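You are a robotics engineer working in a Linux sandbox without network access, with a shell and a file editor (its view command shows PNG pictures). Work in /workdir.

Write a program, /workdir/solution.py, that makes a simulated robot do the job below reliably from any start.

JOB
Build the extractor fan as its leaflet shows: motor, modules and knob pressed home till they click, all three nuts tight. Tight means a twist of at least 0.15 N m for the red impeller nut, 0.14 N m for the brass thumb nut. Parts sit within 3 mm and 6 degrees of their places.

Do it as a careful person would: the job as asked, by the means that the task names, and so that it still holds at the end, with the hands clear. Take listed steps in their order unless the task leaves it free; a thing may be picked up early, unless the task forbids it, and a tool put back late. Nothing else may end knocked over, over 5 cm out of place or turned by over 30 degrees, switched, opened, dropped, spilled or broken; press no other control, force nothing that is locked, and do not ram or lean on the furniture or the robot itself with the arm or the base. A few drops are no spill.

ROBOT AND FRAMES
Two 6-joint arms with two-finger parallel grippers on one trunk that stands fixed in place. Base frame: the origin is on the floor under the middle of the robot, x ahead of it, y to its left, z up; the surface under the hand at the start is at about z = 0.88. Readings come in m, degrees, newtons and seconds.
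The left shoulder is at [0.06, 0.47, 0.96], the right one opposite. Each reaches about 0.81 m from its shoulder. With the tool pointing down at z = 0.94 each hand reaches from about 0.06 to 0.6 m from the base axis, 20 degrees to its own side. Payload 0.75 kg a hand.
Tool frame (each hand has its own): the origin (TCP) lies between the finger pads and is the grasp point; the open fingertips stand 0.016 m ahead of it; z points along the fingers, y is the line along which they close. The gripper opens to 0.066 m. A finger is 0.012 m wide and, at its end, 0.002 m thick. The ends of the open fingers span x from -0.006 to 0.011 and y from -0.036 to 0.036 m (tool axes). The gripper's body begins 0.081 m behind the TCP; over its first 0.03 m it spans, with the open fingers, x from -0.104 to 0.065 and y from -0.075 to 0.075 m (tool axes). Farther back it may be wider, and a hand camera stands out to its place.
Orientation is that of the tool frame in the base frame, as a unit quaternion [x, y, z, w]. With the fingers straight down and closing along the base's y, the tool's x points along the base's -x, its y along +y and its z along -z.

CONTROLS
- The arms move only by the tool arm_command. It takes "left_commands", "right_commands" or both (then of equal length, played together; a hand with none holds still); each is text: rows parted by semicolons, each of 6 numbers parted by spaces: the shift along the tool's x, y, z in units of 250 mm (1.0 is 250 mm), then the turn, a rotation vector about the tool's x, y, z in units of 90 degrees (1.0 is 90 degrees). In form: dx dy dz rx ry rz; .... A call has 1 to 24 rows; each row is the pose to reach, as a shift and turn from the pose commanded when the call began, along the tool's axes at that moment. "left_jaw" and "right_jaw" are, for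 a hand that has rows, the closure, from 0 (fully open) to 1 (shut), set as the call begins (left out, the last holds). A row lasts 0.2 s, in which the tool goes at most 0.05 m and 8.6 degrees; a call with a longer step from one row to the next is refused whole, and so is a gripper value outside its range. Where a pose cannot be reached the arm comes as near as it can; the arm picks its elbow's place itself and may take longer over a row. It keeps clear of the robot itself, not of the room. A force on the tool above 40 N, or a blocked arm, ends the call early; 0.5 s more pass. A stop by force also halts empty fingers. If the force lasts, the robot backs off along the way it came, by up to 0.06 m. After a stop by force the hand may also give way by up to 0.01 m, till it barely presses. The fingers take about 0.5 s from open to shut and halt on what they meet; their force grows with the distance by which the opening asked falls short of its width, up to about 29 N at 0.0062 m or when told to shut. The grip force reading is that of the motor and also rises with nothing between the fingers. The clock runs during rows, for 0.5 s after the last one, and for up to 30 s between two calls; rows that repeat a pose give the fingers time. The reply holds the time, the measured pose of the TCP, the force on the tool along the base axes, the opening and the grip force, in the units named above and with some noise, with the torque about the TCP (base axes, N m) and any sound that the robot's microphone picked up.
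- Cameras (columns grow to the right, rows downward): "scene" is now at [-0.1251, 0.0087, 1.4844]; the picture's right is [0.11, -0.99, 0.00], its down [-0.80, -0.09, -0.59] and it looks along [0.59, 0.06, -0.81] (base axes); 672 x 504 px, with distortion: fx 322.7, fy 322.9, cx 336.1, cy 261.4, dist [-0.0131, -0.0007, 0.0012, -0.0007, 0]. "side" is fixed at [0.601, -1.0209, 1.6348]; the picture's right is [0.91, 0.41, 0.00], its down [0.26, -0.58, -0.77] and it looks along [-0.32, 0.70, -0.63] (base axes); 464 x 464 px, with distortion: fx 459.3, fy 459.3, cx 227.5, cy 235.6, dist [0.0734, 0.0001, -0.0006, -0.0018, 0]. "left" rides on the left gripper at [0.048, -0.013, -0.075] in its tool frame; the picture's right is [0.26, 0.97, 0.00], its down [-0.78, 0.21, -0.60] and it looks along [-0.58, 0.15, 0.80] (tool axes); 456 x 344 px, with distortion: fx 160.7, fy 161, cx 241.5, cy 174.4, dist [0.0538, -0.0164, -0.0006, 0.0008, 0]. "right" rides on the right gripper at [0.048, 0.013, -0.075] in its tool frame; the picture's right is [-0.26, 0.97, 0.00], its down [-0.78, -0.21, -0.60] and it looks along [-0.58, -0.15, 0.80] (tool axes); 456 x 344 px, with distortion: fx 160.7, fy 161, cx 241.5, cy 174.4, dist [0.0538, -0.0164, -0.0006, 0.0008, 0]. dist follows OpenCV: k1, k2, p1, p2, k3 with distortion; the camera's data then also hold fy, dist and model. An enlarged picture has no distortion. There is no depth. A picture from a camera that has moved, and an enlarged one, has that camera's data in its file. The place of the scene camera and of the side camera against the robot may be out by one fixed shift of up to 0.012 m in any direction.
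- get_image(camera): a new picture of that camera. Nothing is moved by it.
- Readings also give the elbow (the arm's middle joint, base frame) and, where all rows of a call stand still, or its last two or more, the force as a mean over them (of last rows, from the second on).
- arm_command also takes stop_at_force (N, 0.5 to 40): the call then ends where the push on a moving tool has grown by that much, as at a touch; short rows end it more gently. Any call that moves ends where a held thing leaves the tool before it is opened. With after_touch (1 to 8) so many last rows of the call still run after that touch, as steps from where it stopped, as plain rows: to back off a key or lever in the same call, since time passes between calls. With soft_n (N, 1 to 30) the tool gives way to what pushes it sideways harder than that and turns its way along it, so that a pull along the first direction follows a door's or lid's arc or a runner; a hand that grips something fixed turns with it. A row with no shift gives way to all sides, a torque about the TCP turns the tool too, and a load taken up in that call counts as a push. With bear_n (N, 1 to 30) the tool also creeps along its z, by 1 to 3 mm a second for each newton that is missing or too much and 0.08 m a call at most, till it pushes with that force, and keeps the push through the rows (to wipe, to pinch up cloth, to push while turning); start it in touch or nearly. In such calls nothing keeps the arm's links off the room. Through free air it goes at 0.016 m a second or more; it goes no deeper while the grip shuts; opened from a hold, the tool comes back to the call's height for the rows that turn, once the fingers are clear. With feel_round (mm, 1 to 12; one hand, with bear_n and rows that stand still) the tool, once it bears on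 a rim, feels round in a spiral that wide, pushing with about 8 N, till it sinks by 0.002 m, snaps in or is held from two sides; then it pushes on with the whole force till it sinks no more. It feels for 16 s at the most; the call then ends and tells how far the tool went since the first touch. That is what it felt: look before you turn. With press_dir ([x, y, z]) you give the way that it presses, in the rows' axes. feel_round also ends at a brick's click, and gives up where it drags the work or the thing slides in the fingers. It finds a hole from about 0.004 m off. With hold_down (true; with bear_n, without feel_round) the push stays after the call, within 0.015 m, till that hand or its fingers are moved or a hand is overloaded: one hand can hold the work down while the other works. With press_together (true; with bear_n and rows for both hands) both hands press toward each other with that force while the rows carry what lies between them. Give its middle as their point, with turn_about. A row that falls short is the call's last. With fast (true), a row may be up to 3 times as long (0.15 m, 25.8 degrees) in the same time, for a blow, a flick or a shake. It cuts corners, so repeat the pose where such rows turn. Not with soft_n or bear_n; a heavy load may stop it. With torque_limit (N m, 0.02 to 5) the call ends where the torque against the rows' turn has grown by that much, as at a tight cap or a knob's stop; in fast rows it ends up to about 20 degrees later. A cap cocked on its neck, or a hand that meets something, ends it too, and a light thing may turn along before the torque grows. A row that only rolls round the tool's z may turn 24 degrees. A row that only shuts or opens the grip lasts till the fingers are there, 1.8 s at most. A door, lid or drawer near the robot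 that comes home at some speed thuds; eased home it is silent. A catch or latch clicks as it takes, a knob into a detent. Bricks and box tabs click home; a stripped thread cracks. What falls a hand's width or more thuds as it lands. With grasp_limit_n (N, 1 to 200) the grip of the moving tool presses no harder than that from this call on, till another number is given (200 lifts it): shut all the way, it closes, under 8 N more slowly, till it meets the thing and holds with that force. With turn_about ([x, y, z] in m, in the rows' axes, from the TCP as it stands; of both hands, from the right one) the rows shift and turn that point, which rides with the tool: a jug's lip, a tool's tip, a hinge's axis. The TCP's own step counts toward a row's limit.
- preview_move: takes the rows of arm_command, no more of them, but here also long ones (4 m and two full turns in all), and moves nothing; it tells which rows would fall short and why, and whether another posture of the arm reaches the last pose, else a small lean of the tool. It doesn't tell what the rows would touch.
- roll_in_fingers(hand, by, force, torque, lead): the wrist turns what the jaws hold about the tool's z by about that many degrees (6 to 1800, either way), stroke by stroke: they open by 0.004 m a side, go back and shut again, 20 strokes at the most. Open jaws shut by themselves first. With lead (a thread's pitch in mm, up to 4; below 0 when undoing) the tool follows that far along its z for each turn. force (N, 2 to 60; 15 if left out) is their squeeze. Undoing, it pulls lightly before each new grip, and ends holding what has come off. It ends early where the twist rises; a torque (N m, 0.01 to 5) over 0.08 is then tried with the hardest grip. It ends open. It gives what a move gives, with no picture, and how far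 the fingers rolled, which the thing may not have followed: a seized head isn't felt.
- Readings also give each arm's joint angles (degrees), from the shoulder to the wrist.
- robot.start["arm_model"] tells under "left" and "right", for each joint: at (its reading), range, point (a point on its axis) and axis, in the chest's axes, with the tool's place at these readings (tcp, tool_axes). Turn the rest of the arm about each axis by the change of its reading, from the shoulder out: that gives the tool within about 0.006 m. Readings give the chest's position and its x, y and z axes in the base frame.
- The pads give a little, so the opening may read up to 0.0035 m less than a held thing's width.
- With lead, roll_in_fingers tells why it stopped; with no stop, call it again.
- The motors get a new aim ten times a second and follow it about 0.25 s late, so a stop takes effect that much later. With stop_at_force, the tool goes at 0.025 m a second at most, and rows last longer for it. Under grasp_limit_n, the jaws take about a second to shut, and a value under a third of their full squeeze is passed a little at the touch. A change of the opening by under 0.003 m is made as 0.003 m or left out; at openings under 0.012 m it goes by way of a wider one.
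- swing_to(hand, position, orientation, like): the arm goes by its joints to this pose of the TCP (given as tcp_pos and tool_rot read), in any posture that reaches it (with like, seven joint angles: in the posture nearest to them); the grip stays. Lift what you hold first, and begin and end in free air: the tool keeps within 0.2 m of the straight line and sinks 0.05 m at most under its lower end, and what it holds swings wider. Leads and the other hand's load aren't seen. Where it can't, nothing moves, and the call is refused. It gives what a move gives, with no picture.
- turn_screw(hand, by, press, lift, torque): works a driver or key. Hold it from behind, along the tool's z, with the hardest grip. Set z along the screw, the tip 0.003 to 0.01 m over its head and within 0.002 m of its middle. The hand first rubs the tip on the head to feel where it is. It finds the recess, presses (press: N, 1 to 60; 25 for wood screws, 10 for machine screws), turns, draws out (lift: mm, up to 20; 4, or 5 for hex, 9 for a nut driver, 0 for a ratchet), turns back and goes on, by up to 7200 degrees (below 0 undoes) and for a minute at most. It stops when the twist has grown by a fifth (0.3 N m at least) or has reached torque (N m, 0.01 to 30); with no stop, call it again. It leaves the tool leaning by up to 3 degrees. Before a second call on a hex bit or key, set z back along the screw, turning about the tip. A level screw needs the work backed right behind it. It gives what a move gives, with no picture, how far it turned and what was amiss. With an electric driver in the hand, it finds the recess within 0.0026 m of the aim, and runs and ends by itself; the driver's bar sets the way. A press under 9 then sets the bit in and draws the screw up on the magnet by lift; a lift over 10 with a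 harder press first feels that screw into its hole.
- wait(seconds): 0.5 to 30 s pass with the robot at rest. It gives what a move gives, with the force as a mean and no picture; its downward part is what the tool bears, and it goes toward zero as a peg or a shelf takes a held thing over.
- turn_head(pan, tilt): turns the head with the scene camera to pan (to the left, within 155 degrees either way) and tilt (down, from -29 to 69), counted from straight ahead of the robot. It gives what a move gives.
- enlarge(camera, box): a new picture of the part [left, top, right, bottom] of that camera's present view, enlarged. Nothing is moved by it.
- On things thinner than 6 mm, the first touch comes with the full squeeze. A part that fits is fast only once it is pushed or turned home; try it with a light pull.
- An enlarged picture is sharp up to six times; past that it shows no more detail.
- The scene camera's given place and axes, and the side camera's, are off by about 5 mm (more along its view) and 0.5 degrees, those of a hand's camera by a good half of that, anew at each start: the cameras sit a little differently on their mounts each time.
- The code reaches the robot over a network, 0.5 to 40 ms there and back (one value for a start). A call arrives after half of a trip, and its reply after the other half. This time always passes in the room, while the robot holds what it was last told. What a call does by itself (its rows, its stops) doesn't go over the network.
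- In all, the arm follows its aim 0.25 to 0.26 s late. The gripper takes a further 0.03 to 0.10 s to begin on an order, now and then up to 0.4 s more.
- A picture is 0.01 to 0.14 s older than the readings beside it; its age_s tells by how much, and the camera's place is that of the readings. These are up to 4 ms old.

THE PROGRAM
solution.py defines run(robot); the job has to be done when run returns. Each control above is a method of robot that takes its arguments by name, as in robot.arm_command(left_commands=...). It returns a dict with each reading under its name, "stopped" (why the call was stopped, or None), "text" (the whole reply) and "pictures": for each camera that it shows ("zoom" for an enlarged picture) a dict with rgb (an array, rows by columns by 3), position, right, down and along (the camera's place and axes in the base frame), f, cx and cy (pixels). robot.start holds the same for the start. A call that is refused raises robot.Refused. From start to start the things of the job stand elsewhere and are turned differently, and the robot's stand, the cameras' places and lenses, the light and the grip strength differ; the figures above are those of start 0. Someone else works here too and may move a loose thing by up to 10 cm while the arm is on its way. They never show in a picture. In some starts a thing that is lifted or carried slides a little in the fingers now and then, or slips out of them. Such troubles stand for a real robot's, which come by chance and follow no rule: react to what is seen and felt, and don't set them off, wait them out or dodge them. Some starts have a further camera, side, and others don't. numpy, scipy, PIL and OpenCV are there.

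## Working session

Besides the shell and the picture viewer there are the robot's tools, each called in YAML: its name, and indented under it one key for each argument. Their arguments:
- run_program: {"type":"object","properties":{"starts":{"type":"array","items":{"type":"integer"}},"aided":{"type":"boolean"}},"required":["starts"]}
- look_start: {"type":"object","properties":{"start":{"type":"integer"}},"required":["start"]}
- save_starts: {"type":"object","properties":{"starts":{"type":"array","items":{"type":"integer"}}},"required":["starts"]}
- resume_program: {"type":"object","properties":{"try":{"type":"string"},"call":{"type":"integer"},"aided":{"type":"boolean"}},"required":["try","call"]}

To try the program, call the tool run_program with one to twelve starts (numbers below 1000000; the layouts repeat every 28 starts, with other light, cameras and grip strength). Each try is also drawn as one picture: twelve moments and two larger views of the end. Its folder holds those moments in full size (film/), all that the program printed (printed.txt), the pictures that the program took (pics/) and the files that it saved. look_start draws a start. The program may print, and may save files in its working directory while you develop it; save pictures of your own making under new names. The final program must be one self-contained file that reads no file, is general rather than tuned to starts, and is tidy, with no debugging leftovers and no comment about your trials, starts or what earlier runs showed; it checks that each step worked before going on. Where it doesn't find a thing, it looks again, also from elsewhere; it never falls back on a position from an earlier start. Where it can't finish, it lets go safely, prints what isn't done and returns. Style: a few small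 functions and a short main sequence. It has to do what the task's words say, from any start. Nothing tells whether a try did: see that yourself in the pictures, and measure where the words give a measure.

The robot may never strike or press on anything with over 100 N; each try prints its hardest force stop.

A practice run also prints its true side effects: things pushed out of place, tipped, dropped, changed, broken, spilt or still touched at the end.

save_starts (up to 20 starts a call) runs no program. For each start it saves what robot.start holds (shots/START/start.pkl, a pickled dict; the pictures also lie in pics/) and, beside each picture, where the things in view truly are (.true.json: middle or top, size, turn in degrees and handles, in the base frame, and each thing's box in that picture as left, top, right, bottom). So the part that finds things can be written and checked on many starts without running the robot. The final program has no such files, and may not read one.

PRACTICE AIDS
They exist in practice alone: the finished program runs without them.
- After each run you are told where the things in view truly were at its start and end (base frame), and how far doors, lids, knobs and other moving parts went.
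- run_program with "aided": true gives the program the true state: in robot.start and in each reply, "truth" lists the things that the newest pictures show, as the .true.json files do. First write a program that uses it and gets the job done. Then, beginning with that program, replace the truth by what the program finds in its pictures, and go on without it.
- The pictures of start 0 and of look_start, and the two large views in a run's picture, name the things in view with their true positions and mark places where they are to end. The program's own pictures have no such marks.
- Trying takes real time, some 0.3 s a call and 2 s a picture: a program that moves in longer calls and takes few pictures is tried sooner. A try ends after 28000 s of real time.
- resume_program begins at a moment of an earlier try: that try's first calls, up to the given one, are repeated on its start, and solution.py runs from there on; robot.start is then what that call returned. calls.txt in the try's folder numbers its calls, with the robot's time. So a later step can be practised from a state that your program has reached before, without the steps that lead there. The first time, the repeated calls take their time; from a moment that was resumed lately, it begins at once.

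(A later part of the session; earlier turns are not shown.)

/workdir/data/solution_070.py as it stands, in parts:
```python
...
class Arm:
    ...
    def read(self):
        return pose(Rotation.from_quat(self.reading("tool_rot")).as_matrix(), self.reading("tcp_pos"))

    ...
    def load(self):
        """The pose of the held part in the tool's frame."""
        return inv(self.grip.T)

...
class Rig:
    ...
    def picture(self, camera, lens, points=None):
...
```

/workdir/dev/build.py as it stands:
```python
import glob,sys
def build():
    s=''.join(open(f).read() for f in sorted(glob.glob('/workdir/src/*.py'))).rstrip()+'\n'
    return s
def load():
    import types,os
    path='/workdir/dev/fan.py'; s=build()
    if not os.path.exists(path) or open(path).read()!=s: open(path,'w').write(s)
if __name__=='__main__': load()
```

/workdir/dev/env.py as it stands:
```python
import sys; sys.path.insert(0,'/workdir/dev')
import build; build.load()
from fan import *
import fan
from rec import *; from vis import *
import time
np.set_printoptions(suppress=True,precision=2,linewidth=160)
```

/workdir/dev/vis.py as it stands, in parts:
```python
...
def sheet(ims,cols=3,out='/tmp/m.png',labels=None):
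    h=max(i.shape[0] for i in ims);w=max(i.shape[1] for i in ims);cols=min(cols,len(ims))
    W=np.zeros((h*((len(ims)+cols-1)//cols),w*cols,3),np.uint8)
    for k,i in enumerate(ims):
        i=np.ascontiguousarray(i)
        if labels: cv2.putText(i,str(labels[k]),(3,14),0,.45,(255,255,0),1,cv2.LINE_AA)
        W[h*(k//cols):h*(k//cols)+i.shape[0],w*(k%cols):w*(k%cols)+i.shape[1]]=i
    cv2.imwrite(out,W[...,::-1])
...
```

run_program:
  starts: [301,302,303,304,305,306,307,308,309,310,311,312]

```text
start 301: the program ran to its end; ended at 1459 s after 1074 calls; force stops 0; side effects: none; picture: runs/070_start301/film.png
truly, at the start (base frame, m): fan housing middle [0.432, 0.02, 0.934], turned -90.0 degrees; grey duct ring middle [0.477, -0.155, 0.913], turned -90.0 degrees; black impeller middle [0.484, -0.284, 0.903], turned -90.0 degrees; fan cover middle [0.408, 0.289, 0.922], turned 92.0 degrees; fan motor middle [0.352, -0.106, 0.911], turned 139.0 degrees; red impeller nut middle [0.56, -0.177, 0.888], turned 148.0 degrees; blue timer module middle [0.487, 0.155, 0.931], turned -90.0 degrees; green humidity module middle [0.323, -0.046, 0.898], turned 43.0 degrees; yellow capacitor middle [0.53, 0.288, 0.899], turned 20.0 degrees; brass thumb nut middle [0.521, -0.357, 0.895], turned 12.0 degrees; brass thumb nut middle [0.365, -0.357, 0.895], turned 51.0 degrees; blue timer knob middle [0.454, -0.366, 0.896], turned -89.0 degrees; fan parts board middle [0.432, 0.01, 0.884], turned -90.0 degrees; tooth mug middle [0.594, 0.165, 0.928], turned 0.0 degrees; toothbrush middle [0.571, -0.035, 0.888], turned -92.0 degrees; dental retainer middle [0.589, -0.2, 0.885], turned 0.0 degrees
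truly, at the end (base frame, m): fan housing middle [0.438, -0.149, 0.934], turned -91.0 degrees; grey duct ring middle [0.438, -0.122, 0.917], turned -14.0 degrees; black impeller middle [0.437, -0.122, 0.931], turned -7.0 degrees; fan cover middle [0.438, -0.149, 0.948], turned -91.0 degrees; fan motor middle [0.438, -0.122, 0.924], turned -119.0 degrees; red impeller nut middle [0.438, -0.122, 0.953], turned 79.0 degrees; blue timer module middle [0.435, -0.209, 0.935], turned 89.0 degrees; green humidity module middle [0.477, -0.197, 0.915], turned -92.0 degrees; yellow capacitor middle [0.393, -0.206, 0.914], turned 118.0 degrees; brass thumb nut middle [0.389, -0.073, 0.974], turned 75.0 degrees; brass thumb nut middle [0.486, -0.225, 0.974], turned -165.0 degrees; blue timer knob middle [0.435, -0.209, 0.977], turned -77.0 degrees; fan leaflet middle [0.434, -0.605, 1.013], turned -90.0 degrees
truly, parts that move: ultraviolet steriliser start button slides from 0 (shut) to 3 (open) mm: -0 at the start, -0 to -0 on the way, -0 at the end; ultrasonic cleaner lid turns from 0 (shut) to 98 (open) degrees: -0 at the start, -0 to -0 on the way, -0 at the end; counter top left drawer slides from 0 (shut) to 391 (open) mm: 0 at the start, 0 to 0 on the way, 0 at the end; ultrasonic cleaner start button slides from 0 (shut) to 3 (open) mm: -0 at the start, -0 to -0 on the way, -0 at the end; sensor soap dispenser power button slides from 0 (shut) to 3 (open) mm: -0 at the start, -0 to -0 on the way, -0 at the end; electric toothbrush button slides from 0 (shut) to 3 (open) mm: -0 at the start, -0 to -0 on the way, -0 at the end
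The fan is built.

start 302: the program ran to its end; ended at 1496 s after 1071 calls; force stops 0; side effects: none; picture: runs/070_start302/film.png
truly, at the start (base frame, m): fan housing middle [0.386, -0.122, 0.934], turned -11.0 degrees; grey duct ring middle [0.427, -0.305, 0.913], turned -90.0 degrees; black impeller middle [0.408, -0.454, 0.903], turned -58.0 degrees; fan cover middle [0.428, 0.202, 0.922], turned 92.0 degrees; fan motor middle [0.366, 0.014, 0.911], turned 124.0 degrees; red impeller nut middle [0.263, -0.483, 0.893], turned 15.0 degrees; blue timer module middle [0.437, 0.005, 0.931], turned -90.0 degrees; green humidity module middle [0.424, 0.083, 0.898], turned -6.0 degrees; yellow capacitor middle [0.521, -0.045, 0.89], turned 67.0 degrees; brass thumb nut middle [0.511, -0.308, 0.886], turned -139.0 degrees; brass thumb nut middle [0.628, -0.339, 0.886], turned -159.0 degrees; blue timer knob middle [0.321, -0.388, 0.896], turned -133.0 degrees; fan parts board middle [0.382, -0.14, 0.884], turned -90.0 degrees; toothbrush middle [0.521, -0.185, 0.888], turned -92.0 degrees; toothbrush middle [0.554, -0.175, 0.888], turned -88.0 degrees; dental retainer middle [0.539, -0.35, 0.885], turned 0.0 degrees
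truly, at the end (base frame, m): fan housing middle [0.375, -0.186, 0.934], turned -14.0 degrees; grey duct ring middle [0.348, -0.18, 0.917], turned -41.0 degrees; black impeller middle [0.348, -0.179, 0.931], turned -29.0 degrees; fan cover middle [0.376, -0.187, 0.948], turned -14.0 degrees; fan motor middle [0.349, -0.179, 0.924], turned -11.0 degrees; red impeller nut middle [0.349, -0.179, 0.953], turned 118.0 degrees; blue timer module middle [0.433, -0.203, 0.935], turned 165.0 degrees; green humidity module middle [0.431, -0.159, 0.915], turned -14.0 degrees; yellow capacitor middle [0.421, -0.242, 0.914], turned 150.0 degrees; brass thumb nut middle [0.29, -0.216, 0.974], turned 115.0 degrees; brass thumb nut middle [0.46, -0.156, 0.974], turned -10.0 degrees; blue timer knob middle [0.433, -0.203, 0.976], turned -115.0 degrees; fan parts board middle [0.382, -0.139, 0.884], turned -90.0 degrees
truly, parts that move: electric toothbrush button slides from 0 (shut) to 3 (open) mm: -0 at the start, -0 to -0 on the way, -0 at the end; ultraviolet steriliser start button slides from 0 (shut) to 3 (open) mm: -0 at the start, -0 to -0 on the way, -0 at the end; counter top left drawer slides from 0 (shut) to 391 (open) mm: 0 at the start, 0 to 0 on the way, 0 at the end; ultrasonic cleaner start button slides from 0 (shut) to 3 (open) mm: -0 at the start, -0 to -0 on the way, -0 at the end; sensor soap dispenser power button slides from 0 (shut) to 3 (open) mm: -0 at the start, -0 to -0 on the way, -0 at the end; washing machine start button slides from 0 (shut) to 3 (open) mm: -0 at the start, -0 to -0 on the way, -0 at the end; ultrasonic cleaner lid turns from 0 (shut) to 98 (open) degrees: -0 at the start, -0 to -0 on the way, -0 at the end
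The fan is built.

start 303: the program ran to its end; ended at 1248 s after 908 calls; force stops 0; side effects: none; picture: runs/070_start303/film.png
truly, at the start (base frame, m): fan housing middle [0.382, -0.13, 0.934], turned -90.0 degrees; grey duct ring middle [0.427, -0.305, 0.913], turned -90.0 degrees; black impeller middle [0.429, -0.458, 0.903], turned 113.0 degrees; fan cover middle [0.425, 0.187, 0.922], turned 150.0 degrees; fan motor middle [0.326, -0.279, 0.911], turned 140.0 degrees; red impeller nut middle [0.518, -0.336, 0.893], turned 91.0 degrees; blue timer module middle [0.437, 0.005, 0.931], turned -90.0 degrees; green humidity module middle [0.478, -0.185, 0.898], turned 6.0 degrees; yellow capacitor middle [0.281, 0.032, 0.899], turned 71.0 degrees; brass thumb nut middle [0.264, -0.169, 0.892], turned -117.0 degrees; brass thumb nut middle [0.346, -0.445, 0.895], turned 72.0 degrees; blue timer knob middle [0.263, -0.417, 0.887], turned 48.0 degrees; fan parts board middle [0.382, -0.14, 0.884], turned -90.0 degrees; toothbrush middle [0.521, -0.185, 0.888], turned -92.0 degrees; toothbrush middle [0.554, -0.175, 0.888], turned -88.0 degrees; tooth mug middle [0.544, 0.015, 0.928], turned 0.0 degrees
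truly, at the end (base frame, m): fan housing middle [0.386, -0.126, 0.934], turned -92.0 degrees; grey duct ring middle [0.387, -0.098, 0.917], turned -30.0 degrees; black impeller middle [0.387, -0.1, 0.931], turned 109.0 degrees; fan cover middle [0.387, -0.125, 0.948], turned -92.0 degrees; fan motor middle [0.387, -0.1, 0.924], turned 39.0 degrees; red impeller nut middle [0.387, -0.1, 0.953], turned -102.0 degrees; blue timer module middle [0.382, -0.186, 0.935], turned 88.0 degrees; green humidity module middle [0.425, -0.174, 0.915], turned -92.0 degrees; yellow capacitor middle [0.341, -0.182, 0.914], turned -121.0 degrees; brass thumb nut middle [0.339, -0.049, 0.974], turned 77.0 degrees; brass thumb nut middle [0.434, -0.202, 0.974], turned 90.0 degrees; blue timer knob middle [0.382, -0.186, 0.976], turned 88.0 degrees; fan parts board middle [0.383, -0.139, 0.884], turned -90.0 degrees
truly, parts that move: electric toothbrush button slides from 0 (shut) to 3 (open) mm: -0 at the start, -0 to -0 on the way, -0 at the end; ultraviolet steriliser start button slides from 0 (shut) to 3 (open) mm: -0 at the start, -0 to -0 on the way, -0 at the end; ultrasonic cleaner start button slides from 0 (shut) to 3 (open) mm: -0 at the start, -0 to -0 on the way, -0 at the end; counter top left drawer slides from 0 (shut) to 391 (open) mm: 0 at the start, 0 to 0 on the way, 0 at the end; sensor soap dispenser power button slides from 0 (shut) to 3 (open) mm: -0 at the start, -0 to -0 on the way, -0 at the end
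The fan is built.

start 304: the program ran to its end; ended at 1539 s after 1132 calls; force stops 0; side effects: none; picture: runs/070_start304/film.png
truly, at the start (base frame, m): fan housing middle [0.482, 0.02, 0.934], turned -90.0 degrees; grey duct ring middle [0.504, -0.142, 0.913], turned -81.0 degrees; black impeller middle [0.534, -0.284, 0.903], turned -90.0 degrees; fan cover middle [0.51, 0.319, 0.922], turned 147.0 degrees; fan motor middle [0.405, -0.13, 0.911], turned 57.0 degrees; red impeller nut middle [0.583, 0.004, 0.897], turned -133.0 degrees; blue timer module middle [0.537, 0.155, 0.931], turned -90.0 degrees; green humidity module middle [0.381, 0.009, 0.898], turned 90.0 degrees; yellow capacitor middle [0.584, 0.129, 0.899], turned 59.0 degrees; brass thumb nut middle [0.376, -0.254, 0.895], turned -23.0 degrees; brass thumb nut middle [0.378, -0.339, 0.895], turned 37.0 degrees; blue timer knob middle [0.515, -0.358, 0.896], turned 87.0 degrees; fan parts board middle [0.482, 0.01, 0.884], turned -90.0 degrees; tooth mug middle [0.644, 0.165, 0.928], turned 0.0 degrees; toothbrush middle [0.621, -0.035, 0.888], turned -92.0 degrees; toothbrush middle [0.654, -0.025, 0.888], turned -88.0 degrees
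truly, at the end (base frame, m): fan housing middle [0.459, -0.115, 0.934], turned -73.0 degrees; grey duct ring middle [0.451, -0.089, 0.917], turned -124.0 degrees; black impeller middle [0.45, -0.088, 0.931], turned -20.0 degrees; fan cover middle [0.459, -0.114, 0.948], turned -73.0 degrees; fan motor middle [0.451, -0.088, 0.924], turned -174.0 degrees; red impeller nut middle [0.451, -0.088, 0.953], turned 107.0 degrees; blue timer module middle [0.475, -0.173, 0.935], turned -72.0 degrees; green humidity module middle [0.511, -0.147, 0.915], turned -72.0 degrees; yellow capacitor middle [0.435, -0.183, 0.914], turned 115.0 degrees; brass thumb nut middle [0.389, -0.058, 0.974], turned -10.0 degrees; brass thumb nut middle [0.529, -0.171, 0.974], turned 69.0 degrees; blue timer knob middle [0.475, -0.173, 0.976], turned -180.0 degrees; fan leaflet middle [0.483, -0.596, 1.013], turned -91.0 degrees
truly, parts that move: ultraviolet steriliser start button slides from 0 (shut) to 3 (open) mm: -0 at the start, -0 to -0 on the way, -0 at the end; counter top left drawer slides from 0 (shut) to 391 (open) mm: 0 at the start, 0 to 0 on the way, 0 at the end; ultrasonic cleaner start button slides from 0 (shut) to 3 (open) mm: -0 at the start, -0 to -0 on the way, -0 at the end; sensor soap dispenser power button slides from 0 (shut) to 3 (open) mm: -0 at the start, -0 to -0 on the way, -0 at the end; electric toothbrush button slides from 0 (shut) to 3 (open) mm: -0 at the start, -0 to -0 on the way, -0 at the end
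the duct ring is not in the fingers as it was; trying again
The fan is built.

start 305: the program ran to its end; ended at 1451 s after 1074 calls; force stops 0; side effects: none; picture: runs/070_start305/film.png
truly, at the start (base frame, m): fan housing middle [0.332, -0.08, 0.934], turned -90.0 degrees; grey duct ring middle [0.377, -0.255, 0.913], turned -90.0 degrees; black impeller middle [0.374, -0.386, 0.903], turned -11.0 degrees; fan cover middle [0.372, 0.28, 0.922], turned -104.0 degrees; fan motor middle [0.281, -0.241, 0.911], turned -10.0 degrees; red impeller nut middle [0.295, -0.399, 0.897], turned 138.0 degrees; blue timer module middle [0.387, 0.055, 0.931], turned -90.0 degrees; green humidity module middle [0.217, -0.201, 0.897], turned 92.0 degrees; yellow capacitor middle [0.425, -0.15, 0.899], turned -66.0 degrees; brass thumb nut middle [0.543, -0.291, 0.886], turned -154.0 degrees; brass thumb nut middle [0.307, -0.464, 0.895], turned 149.0 degrees; blue timer knob middle [0.228, -0.497, 0.89], turned -162.0 degrees; fan parts board middle [0.332, -0.09, 0.884], turned -90.0 degrees; tooth mug middle [0.494, 0.065, 0.928], turned 0.0 degrees; toothbrush middle [0.471, -0.135, 0.888], turned -92.0 degrees; toothbrush middle [0.504, -0.125, 0.888], turned -88.0 degrees
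truly, at the end (base frame, m): fan housing middle [0.342, -0.099, 0.934], turned -90.0 degrees; grey duct ring middle [0.342, -0.071, 0.917], turned -30.0 degrees; black impeller middle [0.342, -0.072, 0.931], turned 63.0 degrees; fan cover middle [0.342, -0.1, 0.948], turned -90.0 degrees; fan motor middle [0.342, -0.071, 0.924], turned 19.0 degrees; red impeller nut middle [0.342, -0.071, 0.953], turned 167.0 degrees; blue timer module middle [0.341, -0.159, 0.936], turned 91.0 degrees; green humidity module middle [0.382, -0.146, 0.915], turned 90.0 degrees; yellow capacitor middle [0.299, -0.157, 0.914], turned -136.0 degrees; brass thumb nut middle [0.292, -0.024, 0.974], turned 17.0 degrees; brass thumb nut middle [0.392, -0.174, 0.974], turned -162.0 degrees; blue timer knob middle [0.341, -0.159, 0.977], turned -62.0 degrees; fan leaflet middle [0.334, -0.705, 1.013], turned -90.0 degrees; spectacles middle [0.479, -0.445, 0.901], turned -90.0 degrees; face cloth middle [0.454, 0.468, 0.853], its own corners [[0.365, 0.355, 0.853], [0.561, 0.377, 0.854], [0.54, 0.574, 0.853], [0.344, 0.552, 0.853]], 100% lying open; dental retainer middle [0.489, -0.3, 0.885], turned 0.0 degrees
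truly, parts that move: washing machine start button slides from 0 (shut) to 3 (open) mm: -0 at the start, -0 to -0 on the way, -0 at the end; ultraviolet steriliser start button slides from 0 (shut) to 3 (open) mm: -0 at the start, -0 to -0 on the way, -0 at the end; ultrasonic cleaner start button slides from 0 (shut) to 3 (open) mm: -0 at the start, -0 to -0 on the way, -0 at the end; sensor soap dispenser power button slides from 0 (shut) to 3 (open) mm: -0 at the start, -0 to -0 on the way, -0 at the end; counter top left drawer slides from 0 (shut) to 391 (open) mm: 0 at the start, 0 to 0 on the way, 0 at the end
the capacitor lies the other way round; trying again
the housing is not where it was; trying again
there is no way to bring the knob home; trying again
there is no way to bring the knob home; trying again
there is no way to bring the knob home; trying again
there is no way to bring the knob home; trying again
the hand can't get to the knob that way; trying again
The fan is built.

start 306: the program ran to its end; ended at 1627 s after 1171 calls; force stops 5, the hardest at 40 N; side effects: none; picture: runs/070_start306/film.png
truly, at the start (base frame, m): fan housing middle [0.498, 0.001, 0.934], turned -1.0 degrees; grey duct ring middle [0.521, -0.159, 0.913], turned -90.0 degrees; black impeller middle [0.505, -0.315, 0.903], turned 116.0 degrees; fan cover middle [0.462, 0.307, 0.922], turned -144.0 degrees; fan motor middle [0.414, -0.129, 0.92], turned -90.0 degrees; red impeller nut middle [0.369, 0.097, 0.897], turned 177.0 degrees; blue timer module middle [0.532, 0.151, 0.931], turned -90.0 degrees; green humidity module middle [0.465, 0.115, 0.898], turned -66.0 degrees; yellow capacitor middle [0.391, 0.178, 0.899], turned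 153.0 degrees; brass thumb nut middle [0.369, -0.136, 0.895], turned -90.0 degrees; brass thumb nut middle [0.38, -0.346, 0.895], turned -85.0 degrees; blue timer knob middle [0.375, -0.207, 0.896], turned 121.0 degrees; fan parts board middle [0.476, 0.006, 0.884], turned -90.0 degrees; tooth mug middle [0.644, 0.165, 0.928], turned 0.0 degrees; toothbrush middle [0.621, -0.035, 0.888], turned -92.0 degrees; toothbrush middle [0.654, -0.025, 0.888], turned -88.0 degrees
truly, at the end (base frame, m): fan housing middle [0.462, -0.094, 0.934], turned 56.0 degrees; grey duct ring middle [0.446, -0.117, 0.917], turned -18.0 degrees; black impeller middle [0.447, -0.115, 0.931], turned -132.0 degrees; fan cover middle [0.462, -0.094, 0.948], turned 56.0 degrees; fan motor middle [0.446, -0.116, 0.924], turned -68.0 degrees; red impeller nut middle [0.446, -0.116, 0.953], turned -73.0 degrees; blue timer module middle [0.497, -0.046, 0.935], turned -124.0 degrees; green humidity module middle [0.455, -0.033, 0.915], turned 56.0 degrees; yellow capacitor middle [0.53, -0.07, 0.914], turned -155.0 degrees; brass thumb nut middle [0.463, -0.004, 0.974], turned -172.0 degrees; brass thumb nut middle [0.46, -0.184, 0.974], turned -83.0 degrees; blue timer knob middle [0.497, -0.046, 0.977], turned 57.0 degrees; fan leaflet middle [0.482, -0.601, 1.013], turned -91.0 degrees
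truly, parts that move: ultrasonic cleaner start button slides from 0 (shut) to 3 (open) mm: -0 at the start, -0 to -0 on the way, -0 at the end; ultraviolet steriliser start button slides from 0 (shut) to 3 (open) mm: -0 at the start, -0 to -0 on the way, -0 at the end; counter top left drawer slides from 0 (shut) to 391 (open) mm: 0 at the start, 0 to 0 on the way, 0 at the end; sensor soap dispenser power button slides from 0 (shut) to 3 (open) mm: -0 at the start, -0 to -0 on the way, -0 at the end; washing machine start button slides from 0 (shut) to 3 (open) mm: -0 at the start, -0 to -0 on the way, -0 at the end
the left arm was stopped on its way; trying again
there is no way to bring the brass nut home; trying again
there is no way to bring the brass nut home; trying again
there is no way to bring the brass nut home; trying again
there is no way to bring the brass nut home; trying again
the left arm was stopped on its way; trying again
there is no way to bring the brass nut home; trying again
the left arm was stopped on its way; trying again
The fan is built.

start 307: the program ran to its end; ended at 1291 s after 974 calls; force stops 0; side effects: none; picture: runs/070_start307/film.png
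truly, at the start (base frame, m): fan housing middle [0.432, -0.08, 0.934], turned -90.0 degrees; grey duct ring middle [0.477, -0.255, 0.913], turned -90.0 degrees; black impeller middle [0.467, -0.371, 0.903], turned -2.0 degrees; fan cover middle [0.493, 0.229, 0.922], turned -34.0 degrees; fan motor middle [0.331, -0.219, 0.911], turned -89.0 degrees; red impeller nut middle [0.578, -0.261, 0.888], turned 98.0 degrees; blue timer module middle [0.487, 0.055, 0.931], turned -90.0 degrees; green humidity module middle [0.317, 0.175, 0.897], turned -101.0 degrees; yellow capacitor middle [0.342, -0.042, 0.899], turned 90.0 degrees; brass thumb nut middle [0.556, -0.306, 0.891], turned 114.0 degrees; brass thumb nut middle [0.343, -0.411, 0.895], turned 131.0 degrees; blue timer knob middle [0.307, -0.502, 0.887], turned -175.0 degrees; fan parts board middle [0.432, -0.09, 0.884], turned -90.0 degrees; toothbrush middle [0.571, -0.135, 0.888], turned -92.0 degrees; tooth mug middle [0.594, 0.065, 0.928], turned 0.0 degrees; toothbrush middle [0.604, -0.125, 0.888], turned -88.0 degrees
truly, at the end (base frame, m): fan housing middle [0.434, -0.151, 0.934], turned -92.0 degrees; grey duct ring middle [0.434, -0.125, 0.917], turned -17.0 degrees; black impeller middle [0.434, -0.124, 0.931], turned -10.0 degrees; fan cover middle [0.434, -0.151, 0.948], turned -92.0 degrees; fan motor middle [0.434, -0.124, 0.924], turned 111.0 degrees; red impeller nut middle [0.434, -0.124, 0.953], turned -165.0 degrees; blue timer module middle [0.43, -0.211, 0.935], turned -92.0 degrees; green humidity module middle [0.472, -0.2, 0.915], turned -92.0 degrees; yellow capacitor middle [0.389, -0.208, 0.914], turned 89.0 degrees; brass thumb nut middle [0.386, -0.075, 0.974], turned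 85.0 degrees; brass thumb nut middle [0.481, -0.228, 0.974], turned 120.0 degrees; blue timer knob middle [0.43, -0.212, 0.976], turned 168.0 degrees
truly, parts that move: electric toothbrush button slides from 0 (shut) to 3 (open) mm: -0 at the start, -0 to -0 on the way, -0 at the end; ultraviolet steriliser start button slides from 0 (shut) to 3 (open) mm: -0 at the start, -0 to -0 on the way, -0 at the end; ultrasonic cleaner start button slides from 0 (shut) to 3 (open) mm: -0 at the start, -0 to -0 on the way, -0 at the end; counter top left drawer slides from 0 (shut) to 391 (open) mm: 0 at the start, 0 to 0 on the way, 0 at the end; sensor soap dispenser power button slides from 0 (shut) to 3 (open) mm: -0 at the start, -0 to -0 on the way, -0 at the end
The fan is built.

start 308: the program ran to its end; ended at 1297 s after 1010 calls; force stops 0; side effects: none; picture: runs/070_start308/film.png
truly, at the start (base frame, m): fan housing middle [0.332, 0.02, 0.934], turned -90.0 degrees; grey duct ring middle [0.377, -0.155, 0.913], turned -90.0 degrees; black impeller middle [0.384, -0.284, 0.903], turned -90.0 degrees; fan cover middle [0.388, 0.356, 0.922], turned -144.0 degrees; fan motor middle [0.27, -0.125, 0.92], turned -90.0 degrees; red impeller nut middle [0.227, -0.271, 0.897], turned 6.0 degrees; blue timer module middle [0.387, 0.155, 0.931], turned -90.0 degrees; green humidity module middle [0.223, 0.236, 0.898], turned 152.0 degrees; yellow capacitor middle [0.425, 0.004, 0.899], turned 10.0 degrees; brass thumb nut middle [0.268, -0.197, 0.895], turned -107.0 degrees; brass thumb nut middle [0.224, -0.036, 0.895], turned 62.0 degrees; blue timer knob middle [0.303, -0.245, 0.896], turned -35.0 degrees; fan parts board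 middle [0.332, 0.01, 0.884], turned -90.0 degrees; tooth mug middle [0.494, 0.165, 0.928], turned 0.0 degrees; sensor soap dispenser power button middle [0.609, 0.315, 1.054], slid to -0.0 (shut 0.0, open 0.003); toothbrush middle [0.471, -0.035, 0.888], turned -92.0 degrees
truly, at the end (base frame, m): fan housing middle [0.331, -0.054, 0.934], turned -66.0 degrees; grey duct ring middle [0.32, -0.029, 0.917], turned -5.0 degrees; black impeller middle [0.319, -0.029, 0.931], turned 19.0 degrees; fan cover middle [0.331, -0.054, 0.948], turned -66.0 degrees; fan motor middle [0.32, -0.029, 0.924], turned -45.0 degrees; red impeller nut middle [0.32, -0.029, 0.953], turned 37.0 degrees; blue timer module middle [0.353, -0.109, 0.935], turned -66.0 degrees; green humidity module middle [0.386, -0.081, 0.915], turned 114.0 degrees; yellow capacitor middle [0.315, -0.124, 0.914], turned 174.0 degrees; brass thumb nut middle [0.255, -0.005, 0.974], turned -108.0 degrees; brass thumb nut middle [0.407, -0.102, 0.974], turned 117.0 degrees; blue timer knob middle [0.354, -0.11, 0.977], turned -50.0 degrees; fan leaflet middle [0.334, -0.605, 1.013], turned -90.0 degrees; spectacles middle [0.479, -0.345, 0.901], turned -90.0 degrees
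truly, parts that move: sensor soap dispenser power button slides from 0 (shut) to 3 (open) mm: -0 at the start, -0 to -0 on the way, -0 at the end; ultraviolet steriliser start button slides from 0 (shut) to 3 (open) mm: -0 at the start, -0 to -0 on the way, -0 at the end; ultrasonic cleaner start button slides from 0 (shut) to 3 (open) mm: -0 at the start, -0 to -0 on the way, -0 at the end; counter top left drawer slides from 0 (shut) to 391 (open) mm: 0 at the start, 0 to 0 on the way, 0 at the end
the housing is not where it was; trying again
the knob is not where it was; trying again
The fan is built.

start 309: the program ran to its end; ended at 1568 s after 1184 calls; force stops 0; side effects: none; picture: runs/070_start309/film.png
truly, at the start (base frame, m): fan housing middle [0.332, -0.18, 0.934], turned -90.0 degrees; grey duct ring middle [0.377, -0.355, 0.913], turned -90.0 degrees; black impeller middle [0.384, -0.484, 0.903], turned -90.0 degrees; fan cover middle [0.37, 0.177, 0.922], turned 58.0 degrees; fan motor middle [0.266, -0.443, 0.911], turned 88.0 degrees; red impeller nut middle [0.215, -0.378, 0.893], turned 164.0 degrees; blue timer module middle [0.387, -0.045, 0.931], turned -90.0 degrees; green humidity module middle [0.438, -0.098, 0.898], turned -161.0 degrees; yellow capacitor middle [0.423, -0.202, 0.899], turned -13.0 degrees; brass thumb nut middle [0.315, -0.469, 0.895], turned 93.0 degrees; brass thumb nut middle [0.412, -0.558, 0.895], turned 132.0 degrees; blue timer knob middle [0.265, -0.384, 0.896], turned 40.0 degrees; dental retainer middle [0.489, -0.4, 0.885], turned 0.0 degrees; face cloth middle [0.454, 0.368, 0.853], its own corners [[0.365, 0.255, 0.853], [0.561, 0.277, 0.854], [0.54, 0.474, 0.853],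 [0.344, 0.452, 0.853]], 100% lying open; spectacles middle [0.479, -0.545, 0.901], turned -90.0 degrees; ultraviolet steriliser start button middle [0.553, -0.32, 0.912], slid to -0.0 (shut 0.0, open 0.003)
truly, at the end (base frame, m): fan housing middle [0.334, -0.178, 0.934], turned -92.0 degrees; grey duct ring middle [0.335, -0.15, 0.917], turned -29.0 degrees; black impeller middle [0.335, -0.15, 0.931], turned -52.0 degrees; fan cover middle [0.334, -0.178, 0.948], turned -92.0 degrees; fan motor middle [0.335, -0.151, 0.924], turned 120.0 degrees; red impeller nut middle [0.335, -0.151, 0.953], turned 123.0 degrees; blue timer module middle [0.329, -0.238, 0.936], turned -92.0 degrees; green humidity module middle [0.372, -0.226, 0.915], turned 88.0 degrees; yellow capacitor middle [0.288, -0.234, 0.914], turned -47.0 degrees; brass thumb nut middle [0.287, -0.101, 0.974], turned 136.0 degrees; brass thumb nut middle [0.38, -0.255, 0.974], turned 138.0 degrees; blue timer knob middle [0.33, -0.238, 0.977], turned 62.0 degrees; fan parts board middle [0.332, -0.189, 0.884], turned -90.0 degrees; face cloth middle [0.454, 0.368, 0.853], its own corners [[0.365, 0.255, 0.853], [0.561, 0.277, 0.854], [0.54, 0.474, 0.853], [0.344, 0.452, 0.853]], 100% lying open; washing machine programme dial middle [0.284, 0.505, 0.762], turned to -0.0 degrees (shut 0.0, open 240.0); dental retainer middle [0.489, -0.4, 0.885], turned 0.0 degrees
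truly, parts that move: ultraviolet steriliser start button slides from 0 (shut) to 3 (open) mm: -0 at the start, -0 to -0 on the way, -0 at the end; washing machine programme dial turns from 0 (shut) to 240 (open) degrees: -0 at the start, -0 to -0 on the way, -0 at the end; ultrasonic cleaner start button slides from 0 (shut) to 3 (open) mm: -0 at the start, -0 to -0 on the way, -0 at the end; sensor soap dispenser power button slides from 0 (shut) to 3 (open) mm: -0 at the start, -0 to -0 on the way, -0 at the end; washing machine start button slides from 0 (shut) to 3 (open) mm: -0 at the start, -0 to -0 on the way, -0 at the end; counter top left drawer slides from 0 (shut) to 391 (open) mm: 0 at the start, 0 to 0 on the way, 0 at the end
the cover does not go home; trying again
the cover does not go home; trying again
the cover does not go home; trying again
the cover does not go home; trying again
the cover does not go home; trying again
the cover does not go home; trying again
The fan is built.

start 310: the program ran to its end; ended at 1306 s after 1018 calls; force stops 1, the hardest at 40 N; side effects: none; picture: runs/070_start310/film.png
truly, at the start (base frame, m): fan housing middle [0.421, 0.045, 0.934], turned -13.0 degrees; grey duct ring middle [0.477, -0.155, 0.913], turned -90.0 degrees; black impeller middle [0.451, -0.276, 0.903], turned 85.0 degrees; fan cover middle [0.483, 0.349, 0.921], turned 12.0 degrees; fan motor middle [0.352, -0.101, 0.911], turned -1.0 degrees; red impeller nut middle [0.362, -0.219, 0.897], turned 86.0 degrees; blue timer module middle [0.487, 0.155, 0.931], turned -90.0 degrees; green humidity module middle [0.518, -0.07, 0.898], turned -38.0 degrees; yellow capacitor middle [0.336, 0.318, 0.899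], turned 84.0 degrees; brass thumb nut middle [0.33, -0.336, 0.895], turned -83.0 degrees; brass thumb nut middle [0.562, -0.21, 0.89], turned -158.0 degrees; blue timer knob middle [0.369, -0.284, 0.896], turned -3.0 degrees; fan parts board middle [0.432, 0.01, 0.884], turned -90.0 degrees; toothbrush middle [0.571, -0.035, 0.888], turned -92.0 degrees; tooth mug middle [0.594, 0.165, 0.928], turned 0.0 degrees; dental retainer middle [0.595, -0.197, 0.885], turned 2.0 degrees
truly, at the end (base frame, m): fan housing middle [0.403, -0.126, 0.934], turned -74.0 degrees; grey duct ring middle [0.396, -0.1, 0.917], turned -88.0 degrees; black impeller middle [0.396, -0.102, 0.931], turned 89.0 degrees; fan cover middle [0.403, -0.127, 0.948], turned -74.0 degrees; fan motor middle [0.396, -0.1, 0.924], turned -99.0 degrees; red impeller nut middle [0.396, -0.1, 0.953], turned 138.0 degrees; blue timer module middle [0.417, -0.185, 0.936], turned -74.0 degrees; green humidity module middle [0.455, -0.16, 0.915], turned 107.0 degrees; yellow capacitor middle [0.378, -0.194, 0.914], turned -163.0 degrees; brass thumb nut middle [0.472, -0.184, 0.974], turned 6.0 degrees; brass thumb nut middle [0.334, -0.068, 0.974], turned 157.0 degrees; blue timer knob middle [0.416, -0.185, 0.977], turned -32.0 degrees; fan leaflet middle [0.422, -0.61, 1.013], turned -91.0 degrees
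truly, parts that move: ultraviolet steriliser start button slides from 0 (shut) to 3 (open) mm: -0 at the start, -0 to -0 on the way, -0 at the end; ultrasonic cleaner start button slides from 0 (shut) to 3 (open) mm: -0 at the start, -0 to -0 on the way, -0 at the end; counter top left drawer slides from 0 (shut) to 391 (open) mm: 0 at the start, 0 to 0 on the way, 0 at the end; sensor soap dispenser power button slides from 0 (shut) to 3 (open) mm: -0 at the start, -0 to -0 on the way, -0 at the end
The fan is built.

start 311: the program ran to its end; ended at 1396 s after 1033 calls; force stops 0; side effects: none; picture: runs/070_start311/film.png
truly, at the start (base frame, m): fan housing middle [0.382, -0.03, 0.934], turned -90.0 degrees; grey duct ring middle [0.371, -0.202, 0.913], turned 113.0 degrees; black impeller middle [0.434, -0.334, 0.903], turned -90.0 degrees; fan cover middle [0.418, 0.337, 0.919], turned 150.0 degrees; fan motor middle [0.291, -0.397, 0.911], turned 64.0 degrees; red impeller nut middle [0.398, -0.41, 0.897], turned -148.0 degrees; blue timer module middle [0.437, 0.105, 0.931], turned -90.0 degrees; green humidity module middle [0.478, 0.108, 0.898], turned 63.0 degrees; yellow capacitor middle [0.29, 0.151, 0.899], turned 36.0 degrees; brass thumb nut middle [0.365, -0.333, 0.895], turned 166.0 degrees; brass thumb nut middle [0.523, -0.284, 0.886], turned -136.0 degrees; blue timer knob middle [0.263, -0.259, 0.887], turned 51.0 degrees; fan parts board middle [0.382, -0.04, 0.884], turned -90.0 degrees; toothbrush middle [0.521, -0.085, 0.888], turned -92.0 degrees; tooth mug middle [0.544, 0.115, 0.928], turned 0.0 degrees; toothbrush middle [0.554, -0.075, 0.888], turned -88.0 degrees
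truly, at the end (base frame, m): fan housing middle [0.34, -0.078, 0.934], turned -91.0 degrees; grey duct ring middle [0.341, -0.05, 0.917], turned -172.0 degrees; black impeller middle [0.34, -0.05, 0.931], turned -80.0 degrees; fan cover middle [0.34, -0.077, 0.948], turned -92.0 degrees; fan motor middle [0.341, -0.051, 0.924], turned -59.0 degrees; red impeller nut middle [0.341, -0.051, 0.953], turned -120.0 degrees; blue timer module middle [0.337, -0.138, 0.936], turned -91.0 degrees; green humidity module middle [0.379, -0.126, 0.915], turned -91.0 degrees; yellow capacitor middle [0.296, -0.135, 0.914], turned 178.0 degrees; brass thumb nut middle [0.388, -0.154, 0.974], turned 155.0 degrees; brass thumb nut middle [0.292, -0.002, 0.974], turned -102.0 degrees; blue timer knob middle [0.337, -0.138, 0.977], turned 89.0 degrees; fan leaflet middle [0.384, -0.655, 1.013], turned -90.0 degrees
truly, parts that move: ultraviolet steriliser start button slides from 0 (shut) to 3 (open) mm: -0 at the start, -0 to -0 on the way, -0 at the end; sensor soap dispenser power button slides from 0 (shut) to 3 (open) mm: -0 at the start, -0 to -0 on the way, -0 at the end; ultrasonic cleaner start button slides from 0 (shut) to 3 (open) mm: -0 at the start, -0 to -0 on the way, -0 at the end; electric toothbrush button slides from 0 (shut) to 3 (open) mm: -0 at the start, -0 to -0 on the way, -0 at the end; counter top left drawer slides from 0 (shut) to 391 (open) mm: 0 at the start, 0 to 0 on the way, 0 at the end
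The fan is built.

start 312: the program ran to its end; ended at 1478 s after 1111 calls; force stops 0; side effects: none; picture: runs/070_start312/film.png
truly, at the start (base frame, m): fan housing middle [0.455, -0.057, 0.934], turned 13.0 degrees; grey duct ring middle [0.527, -0.255, 0.913], turned -90.0 degrees; black impeller middle [0.534, -0.384, 0.903], turned -90.0 degrees; fan cover middle [0.482, 0.19, 0.922], turned -90.0 degrees; fan motor middle [0.42, -0.225, 0.92], turned -90.0 degrees; red impeller nut middle [0.411, -0.454, 0.897], turned -27.0 degrees; blue timer module middle [0.537, 0.055, 0.931], turned -90.0 degrees; green humidity module middle [0.579, 0.109, 0.898], turned 53.0 degrees; yellow capacitor middle [0.584, 0.201, 0.899], turned 141.0 degrees; brass thumb nut middle [0.361, -0.391, 0.886], turned -23.0 degrees; brass thumb nut middle [0.365, -0.176, 0.892], turned 76.0 degrees; blue timer knob middle [0.498, -0.452, 0.896], turned 151.0 degrees; fan parts board middle [0.482, -0.09, 0.884], turned -90.0 degrees; tooth mug middle [0.644, 0.065, 0.928], turned 0.0 degrees; toothbrush middle [0.621, -0.135, 0.888], turned -92.0 degrees
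truly, at the end (base frame, m): fan housing middle [0.456, -0.246, 0.934], turned 68.0 degrees; grey duct ring middle [0.446, -0.271, 0.917], turned -6.0 degrees; black impeller middle [0.445, -0.27, 0.931], turned -12.0 degrees; fan cover middle [0.456, -0.246, 0.948], turned 69.0 degrees; fan motor middle [0.446, -0.271, 0.924], turned 14.0 degrees; red impeller nut middle [0.446, -0.271, 0.953], turned 126.0 degrees; blue timer module middle [0.48, -0.191, 0.935], turned -112.0 degrees; green humidity module middle [0.437, -0.187, 0.915], turned 68.0 degrees; yellow capacitor middle [0.518, -0.209, 0.914], turned -172.0 degrees; brass thumb nut middle [0.475, -0.335, 0.974], turned -13.0 degrees; brass thumb nut middle [0.438, -0.158, 0.974], turned -81.0 degrees; blue timer knob middle [0.48, -0.191, 0.977], turned -5.0 degrees
truly, parts that move: ultraviolet steriliser start button slides from 0 (shut) to 3 (open) mm: -0 at the start, -0 to -0 on the way, -0 at the end; ultrasonic cleaner start button slides from 0 (shut) to 3 (open) mm: -0 at the start, -0 to -0 on the way, -0 at the end; sensor soap dispenser power button slides from 0 (shut) to 3 (open) mm: -0 at the start, -0 to -0 on the way, -0 at the end; electric toothbrush button slides from 0 (shut) to 3 (open) mm: -0 at the start, -0 to -0 on the way, -0 at the end; washing machine start button slides from 0 (shut) to 3 (open) mm: -0 at the start, -0 to -0 on the way, -0 at the end; counter top left drawer slides from 0 (shut) to 391 (open) mm: 0 at the start, 0 to 0 on the way, 0 at the end
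the motor is not where it was; trying again
the humidity module lies the other way round; trying again
The fan is built.
```

```bash
cd /workdir && cp -r src data/src_070
cat > dev/sh.py <<'EOF'
"sh.py RUN_START a b [step] : sheet of picture files a..b (w= c=)"
import sys;exec(open('/workdir/dev/env.py').read())
w=250;c=5;A=[]
for a in sys.argv[1:]:
    if '=' in a: exec(a)
    else: A.append(a)
fs={int(os.path.basename(f).split('_')[0]):f for f in glob.glob(f'/workdir/runs/{A[0]}/pics/*.png')}
ns=eval(A[1]);ims=[];lab=[]
for n in ns:
    if n in fs:
        im=picture(fs[n])['rgb'];k=w/im.shape[1];ims.append(cv2.resize(np.clip(im*1.25,0,255).astype(np.uint8),(w,w*3//4),interpolation=cv2.INTER_AREA));lab.append(n)
sheet(ims,c,labels=lab)
EOF
for s in 305 306 309; do ls runs/070_start$s/pics/*.png | wc -l; ls runs/070_start$s/pics | tail -1; done; python - <<'EOF'
import json,glob,os
for s in (305,306,309):
    fs=sorted(glob.glob(f'/workdir/runs/070_start{s}/pics/*.json'))
    print(s,' '.join(os.path.basename(f)[:3] for f in fs if json.load(open(f))['position'][2]<1.35 and int(os.path.basename(f)[:3])>230))
EOF
```

```text
427
990_zoom.png
432
993_zoom.png
459
997_zoom.png
305 246 247 259 262 264 269 271 272 274 275 283 284 293 294 296 297 308 309 311 312 321 322 324 325 335 336 338 339 354 355 357 358 369 370 372 373 383 384 386 387 398 399 401 402 412 413 428 431 433 438 440 446 448 450 456 458 459 461 462 480 482 484 489 491 498 500 512 515 517 528 531 537 540 542 547 549 550 553 559 569 572 574 579 581 582 584 585 601 604 606 611 613 619 622 624 629 631 632 635 636 652 655 657 662 664 669 681 689 691 693 700 702 708 710 712 717 719 720 722 723 731 732 737 738 740 741 749 750 752 753 764 765 767 768 777 778 780 781 789 790 792 793 802 803 805 806 815 816 818 819 829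 830 832 833 844 845 854 856 858 863 865 871 874 876 881 883 884 886 887 894 895 901 902 904 905 915 916 918 919 928 929 931 932 940 941 943 944 954 955 957 958 972 973 975 976 986 987 989 990
306 231 232 235 236 240 241 243 244 260 261 274 278 280 290 292 294 299 302 308 310 312 318 320 321 323 324 332 333 338 339 341 342 356 357 359 360 376 377 379 380 397 398 401 402 411 412 415 416 424 425 427 428 445 446 448 449 464 465 468 469 482 483 498 500 502 507 510 517 521 523 528 530 531 533 534 552 556 558 563 566 572 575 577 583 585 586 588 589 606 609 611 622 624 630 633 635 643 645 646 648 649 666 669 671 678 680 686 689 691 696 700 703 714 721 723 725 736 740 742 747 750 756 766 775 784 793 803 807 809 814 817 823 832 842 846 848 859 864 870 879 881 883 890 892 893 895 896 903 904 913 914 916 917 931 932 934 935 946 947 949 950 958 959 961 962 974 975 977 978 989 990 992 993
309 232 234 237 242 244 251 253 255 261 263 264 266 267 277 278 283 284 287 288 301 302 304 305 316 317 319 320 329 330 332 333 343 344 346 347 360 361 363 364 374 375 377 378 390 391 393 394 405 406 420 423 425 430 433 439 443 445 450 453 459 462 464 469 471 472 474 475 481 482 484 485 487 488 519 521 523 528 530 537 539 541 546 548 555 557 559 564 566 567 569 570 588 590 592 599 601 602 604 605 624 626 628 634 636 642 645 647 652 654 657 669 679 681 683 690 691 694 706 716 718 720 727 728 731 743 753 755 757 762 763 766 778 788 790 792 799 800 803 817 827 829 831 836 837 840 851 862 864 866 873 874 877 888 895 897 899 905 907 913 915 917 922 924 925 927 928 935 936 942 943 945 946 962 963 965 966 979 980 982 983 992 993 996 997
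```

```bash
cd /workdir && python dev/sh.py 070_start309 "[669,683,690,691,694,706,727,728,731,743,763,766,800,803,837,840,874,877,888,895]"; sed -n 668,700p runs/070_start309/calls.txt | awk '{printf "%s:%s:%s ", $1,$2,substr($4,1,4)}'
```

```text
668:862.2:arm_ 669:862.2:enla 670:863.7:arm_ 671:864.5:arm_ 672:865.8:arm_ 673:867.5:arm_ 674:868.7:arm_ 675:869.6:arm_ 676:869.7:enla 677:869.9:enla 678:870.1:enla 679:872.1:arm_ 680:872.2:enla 681:872.4:enla 682:873.9:arm_ 683:876.2:arm_ 684:877.4:arm_ 685:878.9:arm_ 686:880.0:arm_ 687:881.0:arm_ 688:882.3:arm_ 689:883.9:arm_ 690:885.6:arm_ 691:885.6:enla 692:889.0:arm_ 693:890.1:arm_ 694:892.5:arm_ 695:892.6:enla 696:892.9:enla 697:893.1:enla 698:893.4:enla 699:893.6:enla 700:896.1:arm_ 
```

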